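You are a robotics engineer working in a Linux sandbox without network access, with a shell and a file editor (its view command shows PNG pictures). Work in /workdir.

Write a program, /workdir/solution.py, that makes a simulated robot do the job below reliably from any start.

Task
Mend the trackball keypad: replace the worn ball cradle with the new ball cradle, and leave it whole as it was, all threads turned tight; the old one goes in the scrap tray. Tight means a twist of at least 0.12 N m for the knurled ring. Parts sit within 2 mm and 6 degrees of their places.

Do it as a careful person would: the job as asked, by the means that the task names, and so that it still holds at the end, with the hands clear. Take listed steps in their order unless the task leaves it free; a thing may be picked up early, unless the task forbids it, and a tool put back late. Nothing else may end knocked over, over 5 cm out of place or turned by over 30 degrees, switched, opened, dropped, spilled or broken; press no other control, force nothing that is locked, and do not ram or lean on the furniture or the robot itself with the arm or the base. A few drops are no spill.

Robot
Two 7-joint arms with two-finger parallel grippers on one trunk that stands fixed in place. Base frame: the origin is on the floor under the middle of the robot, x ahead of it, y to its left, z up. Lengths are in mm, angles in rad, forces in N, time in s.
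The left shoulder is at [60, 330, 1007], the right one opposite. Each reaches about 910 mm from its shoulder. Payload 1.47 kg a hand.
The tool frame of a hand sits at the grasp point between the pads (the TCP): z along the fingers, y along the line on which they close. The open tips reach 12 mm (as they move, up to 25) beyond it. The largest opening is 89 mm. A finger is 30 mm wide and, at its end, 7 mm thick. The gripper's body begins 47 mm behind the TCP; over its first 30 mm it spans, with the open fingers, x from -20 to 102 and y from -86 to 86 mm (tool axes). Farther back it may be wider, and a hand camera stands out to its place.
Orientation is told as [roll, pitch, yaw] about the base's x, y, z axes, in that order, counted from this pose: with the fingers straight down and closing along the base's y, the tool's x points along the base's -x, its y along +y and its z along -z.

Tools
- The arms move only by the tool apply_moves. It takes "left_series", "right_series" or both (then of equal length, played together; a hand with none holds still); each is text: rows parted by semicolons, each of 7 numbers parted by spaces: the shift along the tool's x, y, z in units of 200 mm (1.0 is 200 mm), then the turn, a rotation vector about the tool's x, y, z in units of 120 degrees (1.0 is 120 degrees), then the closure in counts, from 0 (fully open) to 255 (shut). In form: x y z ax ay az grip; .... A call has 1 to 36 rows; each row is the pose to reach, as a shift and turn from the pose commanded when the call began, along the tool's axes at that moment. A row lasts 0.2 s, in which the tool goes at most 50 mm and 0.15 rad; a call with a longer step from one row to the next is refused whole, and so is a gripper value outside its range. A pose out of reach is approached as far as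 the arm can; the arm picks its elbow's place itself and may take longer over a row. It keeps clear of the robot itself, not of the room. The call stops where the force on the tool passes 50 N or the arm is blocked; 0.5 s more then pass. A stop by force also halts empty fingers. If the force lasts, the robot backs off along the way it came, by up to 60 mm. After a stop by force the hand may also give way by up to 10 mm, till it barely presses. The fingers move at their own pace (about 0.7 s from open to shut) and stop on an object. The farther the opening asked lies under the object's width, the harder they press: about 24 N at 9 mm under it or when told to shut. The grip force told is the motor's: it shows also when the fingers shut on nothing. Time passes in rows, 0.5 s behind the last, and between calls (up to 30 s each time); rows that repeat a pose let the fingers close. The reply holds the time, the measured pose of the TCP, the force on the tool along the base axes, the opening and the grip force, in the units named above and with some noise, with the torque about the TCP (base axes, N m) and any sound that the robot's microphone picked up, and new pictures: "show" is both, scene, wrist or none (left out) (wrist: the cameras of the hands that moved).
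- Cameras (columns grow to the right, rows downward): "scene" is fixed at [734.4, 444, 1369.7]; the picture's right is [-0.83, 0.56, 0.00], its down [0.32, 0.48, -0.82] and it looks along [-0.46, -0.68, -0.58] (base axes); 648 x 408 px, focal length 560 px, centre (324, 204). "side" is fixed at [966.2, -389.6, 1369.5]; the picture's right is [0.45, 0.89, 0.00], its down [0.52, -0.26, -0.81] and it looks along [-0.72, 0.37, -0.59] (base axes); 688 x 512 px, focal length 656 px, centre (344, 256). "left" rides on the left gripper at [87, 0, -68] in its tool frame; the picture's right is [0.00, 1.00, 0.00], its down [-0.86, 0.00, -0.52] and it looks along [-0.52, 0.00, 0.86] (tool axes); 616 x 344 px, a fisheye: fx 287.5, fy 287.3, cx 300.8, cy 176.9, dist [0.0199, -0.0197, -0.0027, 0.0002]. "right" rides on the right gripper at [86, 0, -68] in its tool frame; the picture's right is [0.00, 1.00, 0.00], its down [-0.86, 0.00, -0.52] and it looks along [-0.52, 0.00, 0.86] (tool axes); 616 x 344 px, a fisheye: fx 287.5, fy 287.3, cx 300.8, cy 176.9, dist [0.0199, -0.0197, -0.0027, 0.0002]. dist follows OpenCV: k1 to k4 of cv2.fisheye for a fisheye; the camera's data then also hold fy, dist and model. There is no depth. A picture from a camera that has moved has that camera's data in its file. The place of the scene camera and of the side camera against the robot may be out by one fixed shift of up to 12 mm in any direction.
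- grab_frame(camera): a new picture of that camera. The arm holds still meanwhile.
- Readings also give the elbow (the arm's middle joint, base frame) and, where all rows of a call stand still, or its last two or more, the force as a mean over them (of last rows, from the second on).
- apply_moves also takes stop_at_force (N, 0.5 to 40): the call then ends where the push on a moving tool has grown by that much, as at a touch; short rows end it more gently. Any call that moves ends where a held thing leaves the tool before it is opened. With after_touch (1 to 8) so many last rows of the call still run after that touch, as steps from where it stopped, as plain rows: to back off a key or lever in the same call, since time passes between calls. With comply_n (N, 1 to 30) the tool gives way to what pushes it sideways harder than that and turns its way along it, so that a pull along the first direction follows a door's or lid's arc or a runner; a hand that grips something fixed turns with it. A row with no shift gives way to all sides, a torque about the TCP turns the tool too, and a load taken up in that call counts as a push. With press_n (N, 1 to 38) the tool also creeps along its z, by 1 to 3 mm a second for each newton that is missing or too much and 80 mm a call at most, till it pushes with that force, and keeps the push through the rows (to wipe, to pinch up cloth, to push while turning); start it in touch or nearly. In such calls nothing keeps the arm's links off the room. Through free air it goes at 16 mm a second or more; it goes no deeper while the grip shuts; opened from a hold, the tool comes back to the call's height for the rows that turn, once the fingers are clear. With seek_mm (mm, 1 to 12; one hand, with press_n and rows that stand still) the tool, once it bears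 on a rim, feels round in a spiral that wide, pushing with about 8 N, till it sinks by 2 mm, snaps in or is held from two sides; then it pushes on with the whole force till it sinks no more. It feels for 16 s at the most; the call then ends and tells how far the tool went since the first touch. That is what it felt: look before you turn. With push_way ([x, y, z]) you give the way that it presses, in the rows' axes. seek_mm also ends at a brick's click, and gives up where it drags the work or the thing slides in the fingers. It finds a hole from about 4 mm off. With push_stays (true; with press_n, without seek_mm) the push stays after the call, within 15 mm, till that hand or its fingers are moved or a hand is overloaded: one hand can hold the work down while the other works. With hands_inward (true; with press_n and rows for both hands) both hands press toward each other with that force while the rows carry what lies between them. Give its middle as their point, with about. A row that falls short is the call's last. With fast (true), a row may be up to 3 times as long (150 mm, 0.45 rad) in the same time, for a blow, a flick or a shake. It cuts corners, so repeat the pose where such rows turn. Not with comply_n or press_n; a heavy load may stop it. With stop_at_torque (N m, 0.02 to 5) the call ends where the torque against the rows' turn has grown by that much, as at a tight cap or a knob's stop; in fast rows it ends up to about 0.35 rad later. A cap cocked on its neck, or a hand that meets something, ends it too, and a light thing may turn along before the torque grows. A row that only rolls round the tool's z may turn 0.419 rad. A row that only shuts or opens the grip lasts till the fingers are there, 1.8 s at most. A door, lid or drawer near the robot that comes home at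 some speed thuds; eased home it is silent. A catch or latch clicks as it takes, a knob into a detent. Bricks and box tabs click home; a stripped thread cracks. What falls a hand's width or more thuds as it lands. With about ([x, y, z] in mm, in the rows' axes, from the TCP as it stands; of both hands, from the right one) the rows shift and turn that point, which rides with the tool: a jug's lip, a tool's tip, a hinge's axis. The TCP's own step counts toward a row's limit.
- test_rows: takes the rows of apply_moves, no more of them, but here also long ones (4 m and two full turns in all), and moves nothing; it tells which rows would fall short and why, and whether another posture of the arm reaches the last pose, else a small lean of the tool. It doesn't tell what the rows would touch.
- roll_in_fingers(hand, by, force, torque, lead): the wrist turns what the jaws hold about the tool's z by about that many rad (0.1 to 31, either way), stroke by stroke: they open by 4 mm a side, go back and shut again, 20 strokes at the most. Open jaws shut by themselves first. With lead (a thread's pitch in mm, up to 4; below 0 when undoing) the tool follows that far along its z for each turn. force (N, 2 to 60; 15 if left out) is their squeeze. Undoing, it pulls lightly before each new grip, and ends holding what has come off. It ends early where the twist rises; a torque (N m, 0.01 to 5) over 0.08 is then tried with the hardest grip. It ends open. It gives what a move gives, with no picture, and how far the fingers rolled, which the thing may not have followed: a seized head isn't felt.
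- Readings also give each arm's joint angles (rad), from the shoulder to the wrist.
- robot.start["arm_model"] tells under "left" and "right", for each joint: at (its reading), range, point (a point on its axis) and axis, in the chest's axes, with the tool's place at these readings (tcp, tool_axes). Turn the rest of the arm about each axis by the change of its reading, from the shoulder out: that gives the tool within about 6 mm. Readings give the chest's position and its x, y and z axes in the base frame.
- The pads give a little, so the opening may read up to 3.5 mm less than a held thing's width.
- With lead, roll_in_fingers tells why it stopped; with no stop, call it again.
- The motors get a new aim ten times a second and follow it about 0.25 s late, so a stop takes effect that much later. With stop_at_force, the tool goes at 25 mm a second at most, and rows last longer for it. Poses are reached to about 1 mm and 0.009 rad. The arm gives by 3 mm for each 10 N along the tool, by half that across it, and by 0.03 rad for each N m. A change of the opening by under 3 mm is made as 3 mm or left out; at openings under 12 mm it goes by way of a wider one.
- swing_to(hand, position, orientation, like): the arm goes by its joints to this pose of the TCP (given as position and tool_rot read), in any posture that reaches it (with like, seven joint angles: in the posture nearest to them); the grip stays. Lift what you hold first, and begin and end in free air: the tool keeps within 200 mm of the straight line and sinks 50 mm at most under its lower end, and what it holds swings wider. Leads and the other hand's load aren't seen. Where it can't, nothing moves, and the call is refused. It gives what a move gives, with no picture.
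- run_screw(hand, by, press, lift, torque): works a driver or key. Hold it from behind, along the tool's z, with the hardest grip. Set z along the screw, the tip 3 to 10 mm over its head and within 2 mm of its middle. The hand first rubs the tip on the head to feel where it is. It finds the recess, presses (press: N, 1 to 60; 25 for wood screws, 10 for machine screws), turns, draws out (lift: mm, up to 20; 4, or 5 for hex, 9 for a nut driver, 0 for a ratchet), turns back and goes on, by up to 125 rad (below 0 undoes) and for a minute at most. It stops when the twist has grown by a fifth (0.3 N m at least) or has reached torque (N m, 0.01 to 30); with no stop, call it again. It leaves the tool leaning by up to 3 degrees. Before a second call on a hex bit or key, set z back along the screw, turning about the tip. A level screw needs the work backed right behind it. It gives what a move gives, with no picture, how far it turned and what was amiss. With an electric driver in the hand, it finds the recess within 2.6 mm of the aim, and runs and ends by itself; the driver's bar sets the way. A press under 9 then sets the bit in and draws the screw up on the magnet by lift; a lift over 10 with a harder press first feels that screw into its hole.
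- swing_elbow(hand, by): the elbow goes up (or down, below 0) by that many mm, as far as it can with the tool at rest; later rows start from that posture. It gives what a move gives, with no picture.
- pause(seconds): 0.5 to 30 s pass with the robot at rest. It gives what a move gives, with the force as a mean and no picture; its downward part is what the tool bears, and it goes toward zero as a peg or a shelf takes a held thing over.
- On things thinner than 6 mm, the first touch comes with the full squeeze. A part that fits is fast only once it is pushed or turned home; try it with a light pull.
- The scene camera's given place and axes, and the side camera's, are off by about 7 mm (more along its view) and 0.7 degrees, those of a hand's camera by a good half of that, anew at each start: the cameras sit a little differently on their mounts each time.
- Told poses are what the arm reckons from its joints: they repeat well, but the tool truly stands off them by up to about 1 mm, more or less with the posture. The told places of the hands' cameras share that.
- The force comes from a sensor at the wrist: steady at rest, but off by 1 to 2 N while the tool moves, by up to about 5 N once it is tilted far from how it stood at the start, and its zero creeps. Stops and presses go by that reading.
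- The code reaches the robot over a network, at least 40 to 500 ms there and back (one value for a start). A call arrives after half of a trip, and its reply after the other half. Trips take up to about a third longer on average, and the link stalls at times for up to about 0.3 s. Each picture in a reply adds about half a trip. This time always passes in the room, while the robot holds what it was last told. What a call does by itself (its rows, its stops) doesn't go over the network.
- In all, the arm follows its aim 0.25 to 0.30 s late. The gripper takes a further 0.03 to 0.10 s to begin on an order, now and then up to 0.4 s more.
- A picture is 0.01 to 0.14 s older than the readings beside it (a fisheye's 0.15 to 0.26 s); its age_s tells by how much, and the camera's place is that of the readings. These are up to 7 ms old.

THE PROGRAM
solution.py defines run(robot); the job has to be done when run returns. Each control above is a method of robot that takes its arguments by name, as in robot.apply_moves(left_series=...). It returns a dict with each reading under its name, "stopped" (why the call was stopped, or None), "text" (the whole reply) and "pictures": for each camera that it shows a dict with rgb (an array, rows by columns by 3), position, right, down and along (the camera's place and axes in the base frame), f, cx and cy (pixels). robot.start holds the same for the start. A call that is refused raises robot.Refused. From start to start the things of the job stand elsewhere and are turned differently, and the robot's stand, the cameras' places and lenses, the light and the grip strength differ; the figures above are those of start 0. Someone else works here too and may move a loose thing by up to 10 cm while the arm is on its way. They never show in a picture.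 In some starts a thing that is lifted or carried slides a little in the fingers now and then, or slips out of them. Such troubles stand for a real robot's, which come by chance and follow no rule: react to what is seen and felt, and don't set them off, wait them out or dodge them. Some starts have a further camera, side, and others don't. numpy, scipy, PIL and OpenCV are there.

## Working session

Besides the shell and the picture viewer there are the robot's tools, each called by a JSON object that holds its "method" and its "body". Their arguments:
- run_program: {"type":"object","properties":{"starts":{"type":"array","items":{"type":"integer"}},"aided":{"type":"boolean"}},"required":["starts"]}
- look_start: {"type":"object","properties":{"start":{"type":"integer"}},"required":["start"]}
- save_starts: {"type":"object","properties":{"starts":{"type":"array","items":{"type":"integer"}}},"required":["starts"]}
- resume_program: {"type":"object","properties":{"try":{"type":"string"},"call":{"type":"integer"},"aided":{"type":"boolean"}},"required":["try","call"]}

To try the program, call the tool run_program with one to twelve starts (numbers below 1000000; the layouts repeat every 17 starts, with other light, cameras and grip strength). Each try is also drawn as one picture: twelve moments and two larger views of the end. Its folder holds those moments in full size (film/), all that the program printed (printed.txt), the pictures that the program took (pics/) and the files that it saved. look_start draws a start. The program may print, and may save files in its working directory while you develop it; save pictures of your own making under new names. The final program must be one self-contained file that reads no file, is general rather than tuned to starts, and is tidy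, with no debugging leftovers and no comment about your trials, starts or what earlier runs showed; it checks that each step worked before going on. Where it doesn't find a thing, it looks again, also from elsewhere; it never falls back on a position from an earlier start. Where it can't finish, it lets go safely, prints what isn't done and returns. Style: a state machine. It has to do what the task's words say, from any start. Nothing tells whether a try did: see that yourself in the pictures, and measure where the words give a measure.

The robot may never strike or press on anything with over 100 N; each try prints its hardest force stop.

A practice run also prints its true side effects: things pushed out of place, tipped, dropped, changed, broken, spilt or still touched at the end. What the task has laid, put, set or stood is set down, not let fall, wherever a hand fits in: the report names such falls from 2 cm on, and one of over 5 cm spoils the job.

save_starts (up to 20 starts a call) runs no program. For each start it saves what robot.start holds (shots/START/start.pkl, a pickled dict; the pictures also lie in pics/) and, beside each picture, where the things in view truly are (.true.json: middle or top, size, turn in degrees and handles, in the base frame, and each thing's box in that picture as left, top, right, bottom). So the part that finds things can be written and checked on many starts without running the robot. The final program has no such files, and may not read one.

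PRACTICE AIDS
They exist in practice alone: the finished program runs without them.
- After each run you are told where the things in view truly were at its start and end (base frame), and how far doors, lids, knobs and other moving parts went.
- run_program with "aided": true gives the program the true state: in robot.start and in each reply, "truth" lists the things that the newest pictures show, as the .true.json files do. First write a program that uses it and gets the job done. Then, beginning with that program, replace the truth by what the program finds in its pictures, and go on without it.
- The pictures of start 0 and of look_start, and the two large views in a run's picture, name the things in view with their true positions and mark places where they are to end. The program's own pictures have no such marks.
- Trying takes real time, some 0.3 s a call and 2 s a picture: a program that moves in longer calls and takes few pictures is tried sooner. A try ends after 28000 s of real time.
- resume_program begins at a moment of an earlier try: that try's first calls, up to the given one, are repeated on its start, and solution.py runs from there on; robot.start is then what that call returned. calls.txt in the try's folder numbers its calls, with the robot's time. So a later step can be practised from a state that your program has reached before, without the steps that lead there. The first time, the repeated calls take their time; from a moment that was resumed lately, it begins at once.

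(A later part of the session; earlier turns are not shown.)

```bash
        """Follow a slide of the held part. Returns by how much it has tilted."""
        arm = self.arm
        foot, tilt = arm.sight_in_hand(view)
        if np.linalg.norm(foot - arm.foot_in_hand) > 1.5:
            arm.foot_in_hand = foot
        return tilt

    # Handling

    def travel(self, point, axes, look=False):
        """Take the hand to a pose, up and over what stands on the bench."""
        arm = self.arm
        floor = self.bench + TRAVEL
        if arm.aim[2] < floor - 3 and (gap(arm.aim, point) > 8 or np.abs(axes - arm.aim_axes).max() > 0.1):
            arm.move(at_height(arm.aim, floor), step=20)
        points = [at_height(point, max(point[2], min(floor, arm.aim[2]))), point]
        if arm.aim[2] < point[2] and gap(arm.aim, point) <= 8:
            points.insert(0, at_height(arm.aim, min(point[2], floor)))
        return arm.look(points, axes) if look else arm.move(points, axes)

    def park(self, arm):
        point = np.array([310.0, arm.side * 470.0, self.bench + PARKED])
        if arm.aim[2] < self.bench + TRAVEL:
            arm.move(at_height(arm.aim, self.bench + TRAVEL), step=20)
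        over = at_height(arm.aim + 0.3 * (point - arm.aim), max(arm.aim[2], self.bench + OVERVIEW))
        over[0] = min(arm.aim[0] - 60, 420)
        arm.move([over, point], attitude(arm.yaw_at(point)))

    def grip_point(self, part, foot, lean):
        """Where the hand goes to hold a part, with the fingers' lowest corner clear of its support."""
        return foot + (part.grip + tip_excess(part.held) + 12 * np.sin(lean)) * UP

    def grasp(self, part, foot, yaw):
        arm, axes = self.arm, attitude(yaw, self.lean)
        point = self.grip_point(part, foot, self.lean)
        arm.opening = part.held + 13
        self.travel(at_height(point, max(foot[2] + part.height + 10, arm.aim[2])), axes)
        if arm.move(point, step=5, stop_at_force=4):
            raise Trouble(f"the fingers met something beside the {part.name}")
        if not arm.squeeze(part):
            raise Trouble(f"the fingers didn't find the {part.name}")
        arm.hold(part, foot)
        if part in self.stack:
            self.stack.remove(part)
        self.loose[part] = foot
        if arm.move(arm.aim + (part.entry + 2) * UP, step=2.5, stop_at_force=6):
            raise Trouble(f"the {part.name} sticks")

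    def carry_height(self, place):
        near_ball = BALL in self.stack and gap(place, self.neck) < 90
        return self.bench + (OVER_STACK if near_ball else CARRY)

    def carry(self, target, axes):
        """Carry the held part low over the bench to above a target. Returns the view from there."""
        arm = self.arm
        start = arm.foot
        arm.move(arm.aim + max(self.carry_height(start) - start[2], 0) * UP, step=10)
        line = np.linspace(start, target, int(gap(start, target) / 15) + 2)
        feet = np.array([at_height(place, self.carry_height(place)) for place in line])
        try:
            return arm.look(feet - axes @ arm.foot_in_hand, axes, step=20)
        finally:
            self.loose[self.steps[0][0]] = at_height(arm.point, self.bench)

    def lower(self, target, axes):
        """Set the held part down by touch."""
        arm, part = self.arm, self.arm.part
        hand = target - axes @ arm.foot_in_hand
        arm.move(at_height(hand, arm.aim[2]), axes, step=10)
        if not arm.move(hand + 5 * UP, step=4, stop_at_force=3):
            arm.feel(-12)
        if arm.foot[2] > target[2] + 6:
            raise Trouble(f"something is in the way of the {part.name}")
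        self.loose[part] = at_height(arm.foot, target[2])
        arm.release()

    def let_go(self):
        """Set down what the hand holds on a free spot, or open it where it is, and raise it."""
        arm = self.arm
        if arm.part:
            start = arm.foot
            arm.move(arm.aim + max(self.carry_height(start) - start[2], 0) * UP, step=3)
            spot = self.free_spot(self.travel(at_height(arm.aim - [40, 0, 0], self.bench + 130), arm.aim_axes, True),
                                  start, [arm])
            axes = attitude(arm.yaw_at(spot), self.lean)
            self.carry(spot, axes)
            self.lower(spot, axes)
        elif arm.opening < arm.width - 3:
            arm.release()
        arm.move(at_height(arm.aim, max(arm.aim[2], self.bench + TRAVEL)), step=10)

    def take_ring_station(self):
        """Measure the neck and stand over it. Returns the arm, its span of yaw and its lean."""
        self.use(self.best_arm(self.neck))
        arm, neck = self.arm, self.sight_neck()
        span = sorted(arm.yaw_at(neck, swing) for swing in SWING)
        lean = arm.lean_for(*[(neck + 35 * UP, yaw) for yaw in span])
        if lean is None:
            raise Trouble("the ring lies out of reach")
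        return arm, span, lean

    def regrip_ring(self, height, yaw, lean):
        """Take the ring afresh at this yaw. Returns the twist that the wrist read while open."""
        arm = self.arm
        point, axes = self.grip_point(RING, self.neck + height * UP, lean), attitude(yaw, lean)
        arm.set_opening(RING.held + 10)
        if arm.aim[2] > point[2] + 10:
            arm.move(at_height(point, self.bench + TRAVEL), axes)
            if arm.move(point, step=5, stop_at_force=4):
                raise Trouble("the fingers met something beside the ring")
        else:
            arm.move(point, axes)
        rest = arm.twist
        if not arm.squeeze(RING):
            raise Trouble("the fingers didn't find the ring")
        return rest


def run(robot):
    Repair(robot).run()
E
cat > src/dev.py <<'E'


# ---- development wrapper (not part of the final program) ----
import pickle, time as _time, traceback
_F=open('log.txt','w'); _P=[]; _T={}; _S={'state':'','n':0}
def _log(*a): print(*a,file=_F,flush=True)
def _fmt(x):
    if isinstance(x,(Part,Plate)): return x.name
    if isinstance(x,np.ndarray): return str(np.round(x,2).tolist()) if x.size<9 else '..'
    if isinstance(x,(float,np.floating)): return '%.2f'%x
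    if isinstance(x,(tuple,list)): return '..' if x and isinstance(x[0],(Arc,View)) else '('+' '.join(map(_fmt,x))+')'
    if x is None or isinstance(x,(bool,int,str,np.bool_)): return str(x)
    return getattr(x,'__name__','.')
def _wrap(owner,name,state=False):
    f=owner[name] if isinstance(owner,dict) else getattr(owner,name)
    def g(*a,**k):
        if state:
            _S['state']=name; st=a[0].steps
            _log('==',name,st[0][0].name if st else '',a[0].arm.name,'call',_S['n'],'t',a[0].arm.reading['time'])
        try: r=f(*a,**k)
        except Trouble as e:
            if state: _log('!! TROUBLE',e,'call',_S['n'])
            raise
        if not state: _log('  ',name,' '.join(_fmt(x) for x in a if not isinstance(x,(View,Repair,Arm))),'->',_fmt(r))
        return r
    g.__name__=name
    if isinstance(owner,dict): owner[name]=g
    else: setattr(owner,name,g)
for _n in 'survey unscrew fetch set_down insert verify tighten inspect recover give_up'.split(): _wrap(Repair,_n,True)
for _n in _DEVWRAP: 
    for _o in (Repair,Arm,globals()):
        if (_n in _o if isinstance(_o,dict) else hasattr(_o,_n)): _wrap(_o,_n); break
_av=Arm.view
def _view(self,picture):
    v=_av(self,picture)
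    _P.append(dict(picture,cam=self.name,tag='%s%d'%(_S['state'],_S['n']),mount=self.mount.copy(),screens=v.screens,point=self.point,axes=self.axes,part=self.part and self.part.name,foot=self.foot if self.part else None,truth=dict(_T)))
    _log('   pic',len(_P)-1); return v
Arm.view=_view
class _Rec:
    def __init__(s,r): s.r=r; s.start=r.start; s.Refused=r.Refused; s.note(r.start)
    def note(s,r):
        for x in r.get('truth') or []:
            n=x['name']
            if n in('trackball keypad','ball cradle','worn ball cradle','tracking ball','ball collar','knurled ring','scrap tray','parts dish'):
                v=(x['centre'],x['yaw'],x['tilt'])
                if _T.get(n)!=v: _T[n]=v; _log('      TRUE',n,*v)
    def __getattr__(s,n):
        def f(**k):
            r=getattr(s.r,n)(**k); _S['n']+=1; s.note(r)
            h='left' if 'left_series' in k else 'right'
            if h+'_position' in r:
                _log('      #',_S['n'],h[0],r[h+'_position'],r[h+'_tool_rot'],'F',r[h+'_contact_force'],'Tz',r[h+'_wrist_torque'][2],'w',r[h+'_gripper_width'],(r['stopped'] or '')[:150].replace('the commanded pose now lies','|').split('|')[0],[l for l in r['text'].split('\n') if 'sound' in l or 'heard' in l] or '')
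            return r
        return f
_run=run
def run(robot):
    try: _run(_Rec(robot))
    except Exception: _log(traceback.format_exc()); raise
    finally: pickle.dump(_P,open('pics.pkl','wb'))
E
cat > build.sh <<'E'
#!/bin/bash
cd /workdir
cat src/1_model.py src/2_vision.py src/3_arm.py src/4_job.py > sol.py
if [ "$1" = final ]; then cp sol.py solution.py; else
(cat sol.py; echo "_DEVWRAP='find_part find_plate fit_upright calibrate bearing_angle sight_in_hand free_spot choose_grip hold is_seated sight_neck fit_pose'.split()"; cat src/dev.py; [ -n "$1" ] && cat "$1") > solution.py; fi
python3 -m py_compile solution.py
E
chmod +x build.sh; ./build.sh
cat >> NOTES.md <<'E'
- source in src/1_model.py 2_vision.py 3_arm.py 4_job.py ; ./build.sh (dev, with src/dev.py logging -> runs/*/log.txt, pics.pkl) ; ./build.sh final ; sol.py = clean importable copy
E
cat > t4.py <<'E'
from sol import *
import pickle,json,time
class R: pass
for s in range(17):
    d=pickle.load(open(f'shots/{s}/start.pkl','rb'));r=R();r.start=d
    o=[]
    for c in ('left','right'):
        a=Arm(r,c);v=a.view(d['pictures'][c]);th={t['name']:t for t in json.load(open(f'shots/{s}/pics/000_{c}.true.json'))['things']}
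        for pl,n in((KEYPAD,'trackball keypad'),(SCRAP_TRAY,'scrap tray'),(PARTS_DISH,'parts dish')):
            t0=time.time();p=find_plate(v,pl,v.eye+[200,0,0],400,800)
            o.append('%s:'%n[:1]+('-' if p is None else '%d/%d'%(gap(p,th[n]['centre']),np.degrees(wrap(p[2]-np.radians(th[n]['yaw']),2*np.pi if pl is KEYPAD else np.pi)))))
        t1=time.time();p=find_part(v,NEW_CRADLE,v.eye+[150,0,0],340,lambda xy:800+0*xy[:,0])
        o.append('c:'+('-' if p is None else '%d'%gap(p,th['ball cradle']['centre']))+' |')
    print(s,*o,round(t1-t0,2),round(time.time()-t1,2))
E
python3 t4.py
```

```text
0 t:8/0 s:5/0 p:5/0 c:5 | t:5/0 s:7/0 p:7/0 c:247 | 0.06 0.09
1 t:2/1 s:1/2 p:3/0 c:404 | t:11/0 s:10/2 p:9/-1 c:6 | 0.06 0.08
2 t:- s:3/0 p:8/0 c:7 | t:- s:6/0 p:2/0 c:2 | 0.06 0.07Traceback (most recent call last):
  File "/workdir/t4.py", line 11, in <module>
    o.append('%s:'%n[:1]+('-' if p is None else '%d/%d'%(gap(p,th[n]['centre']),np.degrees(wrap(p[2]-np.radians(th[n]['yaw']),2*np.pi if pl is KEYPAD else np.pi)))))
                                                               ~~^^^
KeyError: 'parts dish'
```

```bash
cd /workdir && ls && wc -l src/* && cat build.sh && cat src/1_model.py
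```

```text
__pycache__
build.sh
crop.py
ex
geo.py
m0.npy
mont.py
pics
runs
shots
show.py
sol.py
solution.py
src
start0
summ.py
t1.py
t2.py
t3.py
t4.py
v
  138 src/1_model.py
  234 src/2_vision.py
  191 src/3_arm.py
  581 src/4_job.py
   59 src/dev.py
 1203 total
#!/bin/bash
cd /workdir
cat src/1_model.py src/2_vision.py src/3_arm.py src/4_job.py > sol.py
if [ "$1" = final ]; then cp sol.py solution.py; else
(cat sol.py; echo "_DEVWRAP='find_part find_plate fit_upright calibrate bearing_angle sight_in_hand free_spot choose_grip hold is_seated sight_neck fit_pose'.split()"; cat src/dev.py; [ -n "$1" ] && cat "$1") > solution.py; fi
python3 -m py_compile solution.py
"""Mend the trackball keypad: swap its worn ball cradle for the new one.

The knurled ring is unscrewed, ring, collar and ball are laid aside, the worn cradle goes to the
scrap tray, and the stack is rebuilt on the new cradle. Everything is found with the hand cameras,
whose mounts are calibrated on the keypad itself. Lengths are in mm, angles in rad.
"""
from collections import namedtuple
from functools import cached_property

import cv2
import numpy as np
from scipy.optimize import least_squares, minimize
from scipy.spatial.transform import Rotation

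UP = np.array([0.0, 0.0, 1.0])


# ---------------------------------------------------------------------------------------------
# What the things look like
# ---------------------------------------------------------------------------------------------

# An arc of a circle round a part's axis (or of a ball's outline). It spans `start` to `stop`
# degrees on either side of the direction toward the camera.
Arc = namedtuple("Arc", "radius height start stop sphere", defaults=(0, 180, False))

# held: opening read while it is gripped. grip: height of the fingertips over its foot.
# seat: height of its foot over the bench when fitted. entry: how far over that it can first catch.
# edges: its outline when it lies free. shown: what stays visible of that on the keypad.
# faces: where it shows its colour.
Part = namedtuple("Part", "name colour radius height held grip seat entry edges shown faces")

RING = Part(
    "knurled ring", "brass", 27.3, 14.2, held=54.0, grip=2.5, seat=22.3, entry=30.0,
    edges=(Arc(27.2, 0, 0, 70), Arc(27.2, 14.2), Arc(22.0, 14.2)),
    shown=(Arc(27.2, 0, 0, 70), Arc(27.2, 14.2, 0, 110)),
    faces=(Arc(24.7, 14.2), Arc(27.2, 7, 0, 60)))
COLLAR = Part(
    "ball collar", "beige", 23.0, 24.6, held=42.3, grip=7.0, seat=26.0, entry=13.0,
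    edges=(Arc(22.7, 0, 0, 70), Arc(21.3, 24.6, 90, 180), Arc(17.2, 24.6)),
    shown=(Arc(21.3, 24.6, 90, 180), Arc(17.2, 24.6, 0, 90)),
    faces=(Arc(19.3, 24.6), Arc(21.3, 13, 0, 60)))
BALL = Part(
    "tracking ball", "red", 17.0, 34.0, held=33.9, grip=14.5, seat=27.0, entry=3.0,
    edges=(Arc(17.0, 17, sphere=True),),
    shown=(Arc(17.0, 17, sphere=True),),
    faces=(Arc(13.0, 17, sphere=True), Arc(8.0, 17, sphere=True)))
NEW_CRADLE = Part(
    "new ball cradle", "white", 18.7, 15.8, held=37.2, grip=7.5, seat=22.0, entry=5.0,
    edges=(Arc(18.5, 0, 0, 70), Arc(18.6, 15.8)),
    shown=(Arc(18.6, 15.8),),
    faces=(Arc(16.0, 14), Arc(8.0, 10)))
WORN_CRADLE = NEW_CRADLE._replace(name="worn ball cradle", colour="dark")

BEARING_RADIUS, BEARING_HEIGHT = 13.0, 11.0     # the three ruby bearings in a cradle
RING_TIGHT = 18.0                               # height of the ring's foot when screwed home
THREAD_PITCH = 2.0
TIGHT_TWIST, AIM_TWIST = 0.17, 0.25             # N m: least accepted, and aimed at

# The threaded neck that carries the stack: its place on the keypad and its outline.
NECK_AT = np.array([60.0, -12.0])
NECK_FOOT = Arc(22.8, 18, 0, 80)
NECK_BARE = (NECK_FOOT, Arc(22.8, 26, 100, 180), Arc(2.0, 22))
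NECK_RADIUS = 23.0

# A flat rectangular thing: half its length and width, the height of its rim and of its floor.
Plate = namedtuple("Plate", "name colour half rim floor")
KEYPAD = Plate("keypad", "green", (95.0, 50.0), 18.0, 18.0)
SCRAP_TRAY = Plate("scrap tray", "red", (42.5, 37.5), 18.0, 4.0)
PARTS_DISH = Plate("parts dish", "blue", (42.5, 37.5), 18.0, 4.0)
TRAY_WALL = 5.5
KEYS = ((-92.0, 4.0), (-41.0, 41.0), 28.0)      # their span along and across the keypad, their top

BENCH_GUESS = 800.0                             # rough bench height; the true one is felt
WOOD = np.float32([0.63, 0.52, 0.40])           # pictures are balanced to give the bench this colour

# Hue (degrees), saturation and value in a balanced picture, each as (from, to).
COLOURS = {
    "red": ((-25, 19), (0.42, 2), (0.16, 2)),
    "green": ((55, 160), (0.12, 2), (0.12, 2)),
    "blue": ((180, 250), (0.12, 2), (0.2, 2)),
    "brass": ((22, 62), (0.52, 2), (0.12, 2)),
    "beige": ((15, 65), (0.08, 0.29), (0.36, 2)),
    "white": ((-999, 999), (-1, 0.17), (0.36, 2)),
    "dark": ((-999, 999), (-1, 0.3), (0.07, 0.42)),
    "wood": ((22, 41), (0.22, 0.50), (0.38, 0.9)),
}


class Trouble(Exception):
    """A step didn't work out; it may be tried again."""


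def unit(vector):
    return vector / np.linalg.norm(vector, axis=-1, keepdims=True)


def gap(a, b):
    """Level distance between places."""
    return np.linalg.norm(np.asarray(a)[..., :2] - np.asarray(b)[..., :2], axis=-1)


def at_height(place, z):
    return np.array([place[0], place[1], z], float)


def wrap(angle, period=2 * np.pi):
    return (angle + period / 2) % period - period / 2


def turned(xy, angle):
    c, s = np.cos(angle), np.sin(angle)
    return np.asarray(xy) @ np.array([[c, s], [-s, c]])


def grid(centre, half, step):
    """A square of level places round a centre, as rows (y) by columns (x) by 2."""
    span = np.arange(-round(half / step), round(half / step) + 1) * step
    return np.stack(np.meshgrid(centre[0] + span, centre[1] + span), -1)


def with_height(xy, z):
    return np.concatenate([xy, np.broadcast_to(z, xy.shape[:-1])[..., None]], -1)


def raised(arcs, by):
    return tuple(arc._replace(height=arc.height + by) for arc in arcs)


def stack_edges(stack):
    """Outline of the neck with these parts on it, with heights over the bench."""
    if not stack:
        return NECK_BARE
    if COLLAR not in stack:
        return (NECK_FOOT,) + raised(stack[-1].shown, stack[-1].seat)
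    upper = raised(COLLAR.shown, COLLAR.seat) + (Arc(17.0, BALL.seat + 17, 120, 180, True),)
    return upper + (raised(RING.shown, RING_TIGHT) if RING in stack else (NECK_FOOT,))
```

```bash
cd /workdir && cat src/2_vision.py
```

```text
# ---------------------------------------------------------------------------------------------
# Seeing
# ---------------------------------------------------------------------------------------------

class View:
    """A hand camera's picture. `mount` corrects the camera's told place (shift, then turn);
    `screens` are sets of points whose hulls hide the scene: the fingers and what they hold."""

    def __init__(self, picture, mount, screens=()):
        self.picture, self.screens, self.masks = picture, screens, {}
        self.remount(mount)

    def remount(self, mount):
        told = np.array([self.picture[axis] for axis in ("right", "down", "along")], float).T
        self.axes = told @ Rotation.from_rotvec(mount[3:]).as_matrix()
        self.eye = np.array(self.picture["position"], float) + told @ mount[:3]

    def pixels(self, points):
        lens = self.picture
        ray = (points - self.eye) @ self.axes
        off_axis = np.hypot(ray[..., 0], ray[..., 1]) + 1e-9
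        angle = np.arctan2(off_axis, ray[..., 2])
        bent = np.polyval([*lens["dist"][::-1], 1.0], np.minimum(angle, 1.3) ** 2) * angle / off_axis
        return np.stack([lens["cx"] + lens["f"] * bent * ray[..., 0],
                         lens["cy"] + lens["fy"] * bent * ray[..., 1]], -1)

    @staticmethod
    def sample(image, pixels, mode=cv2.INTER_LINEAR):
        return cv2.remap(image, pixels.astype(np.float32), None, mode)

    @cached_property
    def balanced(self):
        """The picture with light and colour cast taken out, judged by the bench's wood."""
        rgb = np.asarray(self.picture["rgb"], np.float32) / 255
        hue, saturation, value = cv2.split(cv2.cvtColor(rgb, cv2.COLOR_RGB2HSV))
        wood = (hue > 10) & (hue < 55) & (saturation > 0.22) & (saturation < 0.6) & (value > 0.25)
        if wood.sum() < 2000:
            return rgb
        return rgb * (WOOD / np.median(rgb[wood], axis=0))

    @cached_property
    def hsv(self):
        hue, saturation, value = cv2.split(
            cv2.cvtColor(cv2.GaussianBlur(self.balanced, (0, 0), 0.8), cv2.COLOR_RGB2HSV))
        return np.where(hue > 300, hue - 360, hue), saturation, value

    @cached_property
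    def slopes(self):
        lab = cv2.cvtColor(np.clip(self.balanced * 0.8, 0, 1), cv2.COLOR_RGB2Lab)
        lab = cv2.GaussianBlur(lab, (0, 0), 0.7)
        return cv2.Sobel(lab, -1, 1, 0) / 8, cv2.Sobel(lab, -1, 0, 1) / 8

    @cached_property
    def clear(self):
        """1 where the picture shows the scene, 0 on the hand and beyond the lens's circle."""
        rows, columns = np.indices(self.balanced.shape[:2])
        lens = self.picture
        clear = np.uint8(np.hypot(columns - lens["cx"], rows - lens["cy"]) < 1.04 * lens["f"])
        for screen in self.screens:
            cv2.fillConvexPoly(clear, cv2.convexHull(np.int32(self.pixels(screen))), 0)
        return np.float32(clear)

    def mask(self, colour):
        """How well each pixel has this colour, from 0 to 1."""
        if colour not in self.masks:
            mask = 1.0
            for channel, (low, high), soft in zip(self.hsv, COLOURS[colour], (6, 0.06, 0.06)):
                mask = mask * np.clip(np.minimum(channel - low, high - channel) / soft + 0.5, 0, 1)
            self.masks[colour] = np.float32(mask)
        return self.masks[colour]

    def trace(self, arcs, feet, axis=UP, spacing=2.5):
        """Points and tangents of arcs, one row for each place of the part's foot."""
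        feet = np.atleast_2d(feet)[:, None]
        toward = self.eye - feet
        near = unit(toward - (toward @ axis)[..., None] * axis)
        side = np.cross(axis, near)
        points, tangents = [], []
        for arc in arcs:
            span = np.radians(arc.stop - arc.start)
            count = max(3, round(arc.radius * span / spacing))
            angles = np.radians(arc.start) + span * (np.arange(count) + 0.5) / count
            angles = np.r_[-angles, angles][:, None]
            centre, first, radius = feet + arc.height * axis, near, arc.radius
            if arc.sphere:
                sight = self.eye - centre
                share = radius / np.linalg.norm(sight, axis=-1, keepdims=True)
                centre, first = centre + sight * share ** 2, np.cross(side, unit(sight))
                radius = radius * np.sqrt(1 - share ** 2)
            points.append(centre + radius * (first * np.cos(angles) + side * np.sin(angles)))
            tangents.append(side * np.cos(angles) - first * np.sin(angles))
        return np.concatenate(points, 1), np.concatenate(tangents, 1)

    def edge_score(self, arcs, feet, axis=UP):
        """How sharply the picture changes across these arcs."""
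        points, tangents = self.trace(arcs, feet, axis)
        pixels = self.pixels(points)
        along = unit(self.pixels(points + 0.1 * tangents) - pixels)
        right, down = (self.sample(slope, pixels, cv2.INTER_CUBIC) for slope in self.slopes)
        across = np.linalg.norm(right * along[..., 1:] - down * along[..., :1], axis=-1)
        return np.sqrt(across).mean(-1)

    def colour_score(self, part, feet, axis=UP):
        """How much more of a part's colour there is on its faces than round it."""
        top = part.edges[0] if part is BALL else Arc(part.radius, part.height, 90, 180)
        around = [top._replace(radius=part.radius + 4)]
        if part is not BALL:
            around.append(Arc(part.radius + 4, 0, 0, 90))
        mask = self.mask(part.colour) * self.clear
        inside, outside = (self.sample(mask, self.pixels(self.trace(arcs, feet, axis, 7)[0])).mean(-1)
                           for arcs in (part.faces, around))
        return inside - outside


def climb(score, start, steps):
    """The nearest top of a score, and its value there."""
    simplex = np.vstack([start, start + np.diag(steps)])
    result = minimize(lambda x: -score(x), start, method="Nelder-Mead",
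                      options={"initial_simplex": simplex, "xatol": 0.02, "fatol": 1e-3})
    return result.x, -result.fun


def fit_upright(view, arcs, foot, within):
    """Where an upright outline stands near `foot`, at that height, and how well it fits."""
    feet = with_height(grid(foot, within, 0.8).reshape(-1, 2), foot[2])
    best = feet[np.argmax(view.edge_score(arcs, feet))]
    xy, score = climb(lambda xy: view.edge_score(arcs, at_height(xy, foot[2]))[0], best[:2], [0.4, 0.4])
    return at_height(xy, foot[2]), score


def find_part(view, part, centre, within, support):
    """The foot of a loose part round `centre`, or None. `support` gives the height it rests at."""
    places = grid(centre, within, 4.0).reshape(-1, 2)
    feet = with_height(places, support(places))
    tinted = cv2.dilate(view.mask(part.colour) * view.clear, np.ones((9, 9), np.uint8))
    on_top = view.pixels(view.trace(part.faces[:1], feet, spacing=30)[0])
    feet = feet[view.sample(tinted, on_top).mean(-1) > 0.6]
    if not len(feet):
        return None
    scores, best, found = view.colour_score(part, feet), 0.0, None
    for _ in range(5):
        index = np.argmax(scores)
        if scores[index] < 0.25:
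            break
        foot, sharpness = fit_upright(view, part.edges, feet[index], 5)
        tint = view.colour_score(part, foot)[0]
        if tint > 0.4 and sharpness > 1.0 and tint * sharpness > best:
            best, found = tint * sharpness, foot
        scores[gap(feet, feet[index]) < part.radius] = 0
    return found


def bearing_angle(view, foot):
    """Direction of one of the new cradle's three bearings, or None if they don't show."""
    angles = np.linspace(0, 2 * np.pi, 120, endpoint=False)
    circle = np.c_[np.cos(angles), np.sin(angles), 0 * angles]
    rings = foot + BEARING_HEIGHT * UP + (BEARING_RADIUS + np.arange(-3, 3.1))[:, None, None] * circle
    rgb = view.sample(view.balanced, view.pixels(rings))
    redness = ((rgb[..., 0] - rgb[..., 1]) / (rgb[..., 0] + rgb[..., 1] + 1e-6)).max(0)
    redness = np.where(redness > 0.15, redness, 0)
    if not redness.any():
        return None
    return np.angle(redness @ np.exp(3j * angles)) / 3


def plate_pattern(plate, xy):
    """Where a plate shows its colour and where it doesn't, in its own axes."""
    beyond = np.max(np.abs(xy) - plate.half, axis=-1)
    coloured, other = beyond < 0, (beyond > 3) & (beyond < 18)
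    if plate is KEYPAD:
        keys, stack = on_keys(xy), gap(xy, NECK_AT) < 30
        coloured, other = coloured & ~keys & ~stack, other | keys
    return np.float32(coloured), np.float32(other)


def on_keys(xy):
    (x0, x1), (y0, y1), _ = KEYS
    return (xy[..., 0] > x0) & (xy[..., 0] < x1) & (xy[..., 1] > y0) & (xy[..., 1] < y1)


def match_plate(view, plate, centre, within, step, yaws, bench):
    """Best place (x, y, yaw) of a plate within a square, and its score from 0 to 1."""
    size = np.hypot(*plate.half) + 20
    places = grid(centre, within + size, step)
    pixels = view.pixels(with_height(places, bench + plate.rim / 2))
    seen = view.sample(view.clear, pixels)
    tinted = view.sample(view.mask(plate.colour), pixels) * seen
    best = (None, 0.0)
    for yaw in yaws:
        shares = []
        for pattern in plate_pattern(plate, turned(grid((0, 0), size, step), -yaw)):
            area = np.maximum(cv2.matchTemplate(seen, pattern, cv2.TM_CCORR), 0.5 * pattern.sum())
            shares.append(cv2.matchTemplate(tinted, pattern, cv2.TM_CCORR) / area)
        scores = shares[0] - shares[1]
        row, column = np.unravel_index(np.argmax(scores), scores.shape)
        if scores[row, column] > best[1]:
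            margin = round(size / step)
            best = (np.r_[places[row + margin, column + margin], yaw], scores[row, column])
    return best


def find_plate(view, plate, centre, within, bench):
    """Place (x, y, yaw) of a plate round `centre`, or None."""
    yaws = np.radians(np.arange(0, 360 if plate is KEYPAD else 180, 6))
    place, score = match_plate(view, plate, centre, within, 5.0, yaws, bench)
    if score < 0.5:
        return None
    place, score = match_plate(view, plate, place, 9, 1.5, place[2] + np.radians(np.arange(-6, 7)), bench)
    return place if score > 0.62 else None


def calibrate(views, arcs, foot):
    """The camera's mount, from views of one upright outline that stands near `foot`.
    Returns it with the outline's place and the greatest misfit of a view (pixels)."""
    mount, height = np.zeros(6), UP * np.mean([arc.height for arc in arcs])
    spread = np.r_[[5.0] * 3, [0.008] * 3]
    for within in (16, 4, 2):
        marks = []
        for view in views:
            view.remount(mount)
            marks.append(view.pixels(fit_upright(view, arcs, foot, within)[0] + height))

        def misfit(x):
            errors = []
            for view, mark in zip(views, marks):
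                view.remount(x[:6])
                errors.extend(view.pixels(at_height(x[6:], foot[2]) + height) - mark)
            return np.r_[errors, 0.3 * x[:6] / spread]

        result = least_squares(misfit, np.r_[mount, foot[:2]], x_scale=np.r_[spread, 5, 5], loss="soft_l1")
        mount, foot = result.x[:6], at_height(result.x[6:], foot[2])
    return mount, foot, np.abs(result.fun[:-6]).max()
```

```bash
cd /workdir && cat src/3_arm.py
```

```text
# ---------------------------------------------------------------------------------------------
# Moving
# ---------------------------------------------------------------------------------------------

STRAIGHT_DOWN = np.diag([-1.0, 1.0, -1.0])
TIPS = 23.0                 # poses are those of the point between the fingertips, so far past the TCP
TIP_REACH = ([0, 20, 34, 42, 48, 55, 60, 70, 89], [24.4, 25.2, 24.8, 24, 23, 22.1, 21.1, 18.9, 12.3])
FULL_OPENING = 89.0
WRIST_BEHIND, WRIST_ASIDE, WRIST_REACH = 270.0, 76.0, 638.0
LEANS = np.radians([0, 3, 6, 9, 12, 15])
SWING = (0.25, 1.55)        # how far the hand may turn inward from the line shoulder - hand
FEEL = 0.7                  # mm a row where a touch is expected


def attitude(yaw, lean=0.0):
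    """Tool axes with the fingers down, leaning outward about the line on which they close."""
    return Rotation.from_euler("yz", [-lean, yaw]).as_matrix() @ STRAIGHT_DOWN


def tip_excess(width):
    """How far the fingertips reach past the TIPS point at this opening."""
    return np.interp(width, *TIP_REACH) - TIPS


class Arm:
    """One arm with its gripper and its camera."""

    def __init__(self, robot, name):
        self.robot, self.name, self.reading = robot, name, robot.start
        self.side = 1 if name == "left" else -1
        self.shoulder = np.add(robot.start["chest position"], robot.start["arm_model"][name]["point"][0])
        self.aim, self.aim_axes = self.point, self.axes
        self.opening = self.width
        self.mount, self.calibrated = np.zeros(6), False
        self.part = self.foot_in_hand = self.axis_in_hand = None

    # Readings

    def read(self, name):
        return np.array(self.reading[f"{self.name}_{name}"], float)

    @property
    def axes(self):
        return Rotation.from_euler("xyz", self.read("tool_rot")).as_matrix() @ STRAIGHT_DOWN

    @property
    def point(self):
        return self.read("position") + TIPS * self.axes[:, 2]

    @property
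    def width(self):
        return float(self.read("gripper_width"))

    @property
    def twist(self):
        return self.read("wrist_torque")[2]

    @property
    def foot(self):
        """Where the foot of the held part is."""
        return self.point + self.axes @ self.foot_in_hand

    # Reach

    def yaw_at(self, place, swing=SWING[0]):
        return np.arctan2(*(np.asarray(place)[:2] - self.shoulder[:2])[::-1]) + self.side * swing

    def reaches(self, points, axes):
        wrist = points - WRIST_BEHIND * axes[:, 2] - self.shoulder
        along = wrist @ axes[:, 2]
        aside = np.sqrt(np.sum(wrist ** 2, axis=-1) - along ** 2) - WRIST_ASIDE
        return np.hypot(along, aside) <= WRIST_REACH

    def lean_for(self, *poses):
        """The least lean with which the hand gets to all these (point, yaw), or None."""
        for lean in LEANS:
            if all(self.reaches(point, attitude(yaw, lean)) for point, yaw in poses):
                return lean
        return None

    # Motion

    def move(self, points, axes=None, step=40.0, turn_step=0.13, settle=0, show=False, **stops):
        """Go through points while turning to these axes. Returns whether a stop ended the way."""
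        axes = self.aim_axes if axes is None else axes
        corners = np.vstack([self.aim, points])
        way = np.r_[0, np.cumsum(np.linalg.norm(np.diff(corners, axis=0), axis=1) + 1e-6)]
        turn = Rotation.from_matrix(self.aim_axes.T @ axes).as_rotvec()
        count = int(np.ceil(max(way[-1] / step, np.linalg.norm(turn) / turn_step)))
        shares = np.r_[np.arange(1, count + 1) / count, np.ones(settle)]
        poses = [(np.array([np.interp(share * way[-1], way, line) for line in corners.T]),
                  self.aim_axes @ Rotation.from_rotvec(share * turn).as_matrix()) for share in shares]
        for first in range(0, len(poses), 36):
            if self.play(poses[first:first + 36], show and first + 36 >= len(poses), stops):
                return True
        return False

    def play(self, poses, show, stops):
        """One call of rows. Raises Trouble if the hand is hindered or loses what it holds."""
        closure = round(255 * np.clip(1 - self.opening / FULL_OPENING, 0, 1))
        origin, rows = self.aim - TIPS * self.aim_axes[:, 2], []
        for point, axes in poses:
            shift = (point - TIPS * axes[:, 2] - origin) @ self.aim_axes / 200
            turn = Rotation.from_matrix(self.aim_axes.T @ axes).as_rotvec() / np.radians(120)
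            rows.append(" ".join(f"{value:.5f}" for value in (*shift, *turn)) + f" {closure}")
        self.reading = self.robot.apply_moves(
            **{f"{self.name}_series": ";".join(rows)}, show="wrist" if show else "none", **stops)
        self.aim, self.aim_axes = poses[-1]
        miss = self.point - self.aim
        miss_turn = Rotation.from_matrix(self.aim_axes.T @ self.axes).as_rotvec()
        stopped = bool(self.reading["stopped"])
        short = np.linalg.norm(miss) > 5 or np.linalg.norm(miss_turn) > 0.06
        # The pose that the robot holds as commanded is only known through the readings.
        trust = 1.0 if stopped or short else 0.2 * (np.linalg.norm(self.read("contact_force")) < 2.5)
        self.aim = self.aim + trust * miss
        self.aim_axes = self.aim_axes @ Rotation.from_rotvec(trust * miss_turn).as_matrix()
        if self.part and self.width < self.part.held - 5:
            name, self.part = self.part.name, None
            raise Trouble(f"the {name} slipped out of the fingers")
        if (stopped and not stops) or (short and not stopped):
            raise Trouble(f"the {self.name} hand didn't get to its aim")
        return stopped

    def align(self, point, axes=None):
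        """Go to a point, and correct what the readings show to be left."""
        self.move(point, axes, step=10)
        for _ in range(3):
            miss = at_height(point - self.point, 0)
            if np.linalg.norm(miss) < 0.35:
                break
            self.move(self.aim + 0.7 * miss)

    def feel(self, by, force=2.0):
        """Creep up or down. Returns whether the hand met something."""
        return self.move(self.aim + by * UP, step=FEEL, stop_at_force=force)

    def set_opening(self, width):
        self.opening = min(width, FULL_OPENING)
        self.move(self.aim, settle=1)

    def squeeze(self, part):
        """Shut the fingers. Returns whether they have found this part's width."""
        self.set_opening(part.held - 10)
        return abs(self.width - part.held) < 2.5

    def hold(self, part, foot, axis=UP):
        """Note that the shut fingers hold this part, which they have centred between them."""
        self.part, self.axis_in_hand = part, axis @ self.axes
        self.foot_in_hand = (foot - self.point) @ self.axes * [1, 0, 1]

    def release(self, spare=9.0):
        self.part = None
        self.set_opening(self.width + spare)

    # Pictures

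    def look(self, points=None, axes=None, step=40.0):
        self.move(self.aim if points is None else points, axes, step, settle=2, show=True)
        return self.view(self.reading["pictures"][self.name])

    def view(self, picture):
        half, reach = self.width / 2, tip_excess(self.width) + 3
        finger = [(x, y, z) for x in (-18, 18) for y, z in
                  ((half - 3, reach), (half + 11, reach), (half - 3, -40), (half + 32, -36), (95, -75), (0, -95))]
        screens = [self.point + (np.array(finger) * [1, side, 1]) @ self.axes.T for side in (1, -1)]
        view = View(picture, self.mount, screens)
        if self.part:
            hull = [Arc(self.part.radius + 4, height) for height in (0, self.part.height)]
            screens.append(view.trace(hull, self.foot, self.axes @ self.axis_in_hand)[0][0])
        return view

    def sight_in_hand(self, view):
        """Measure how the held part sits. Returns its foot in the hand and the change in its tilt."""
        part, axes, point = self.part, self.axes, self.point

        def score(shifts, pitch):
            axis = Rotation.from_rotvec([0, np.radians(pitch), 0]).apply(self.axis_in_hand)
            feet = middle - axis * part.height / 2 + np.insert(np.atleast_2d(shifts), 1, 0, axis=1)
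            return view.edge_score(part.edges, point + feet @ axes.T, axes @ axis), feet

        middle = self.foot_in_hand + self.axis_in_hand * part.height / 2
        shifts = grid((0, 0), 12, 1.0).reshape(-1, 2)
        pitches = [0.0] if part is BALL else np.arange(-30.0, 31, 5)
        scores = np.array([score(shifts, pitch)[0] for pitch in pitches])
        row, column = np.unravel_index(np.argmax(scores), scores.shape)
        best, _ = climb(lambda x: score(x[:2], x[2] * (part is not BALL))[0][0],
                        np.r_[shifts[column], pitches[row]], [0.5, 0.5, 1.5])
        pitch = best[2] * (part is not BALL)
        return score(best[:2], pitch)[1][0], np.radians(pitch)
```

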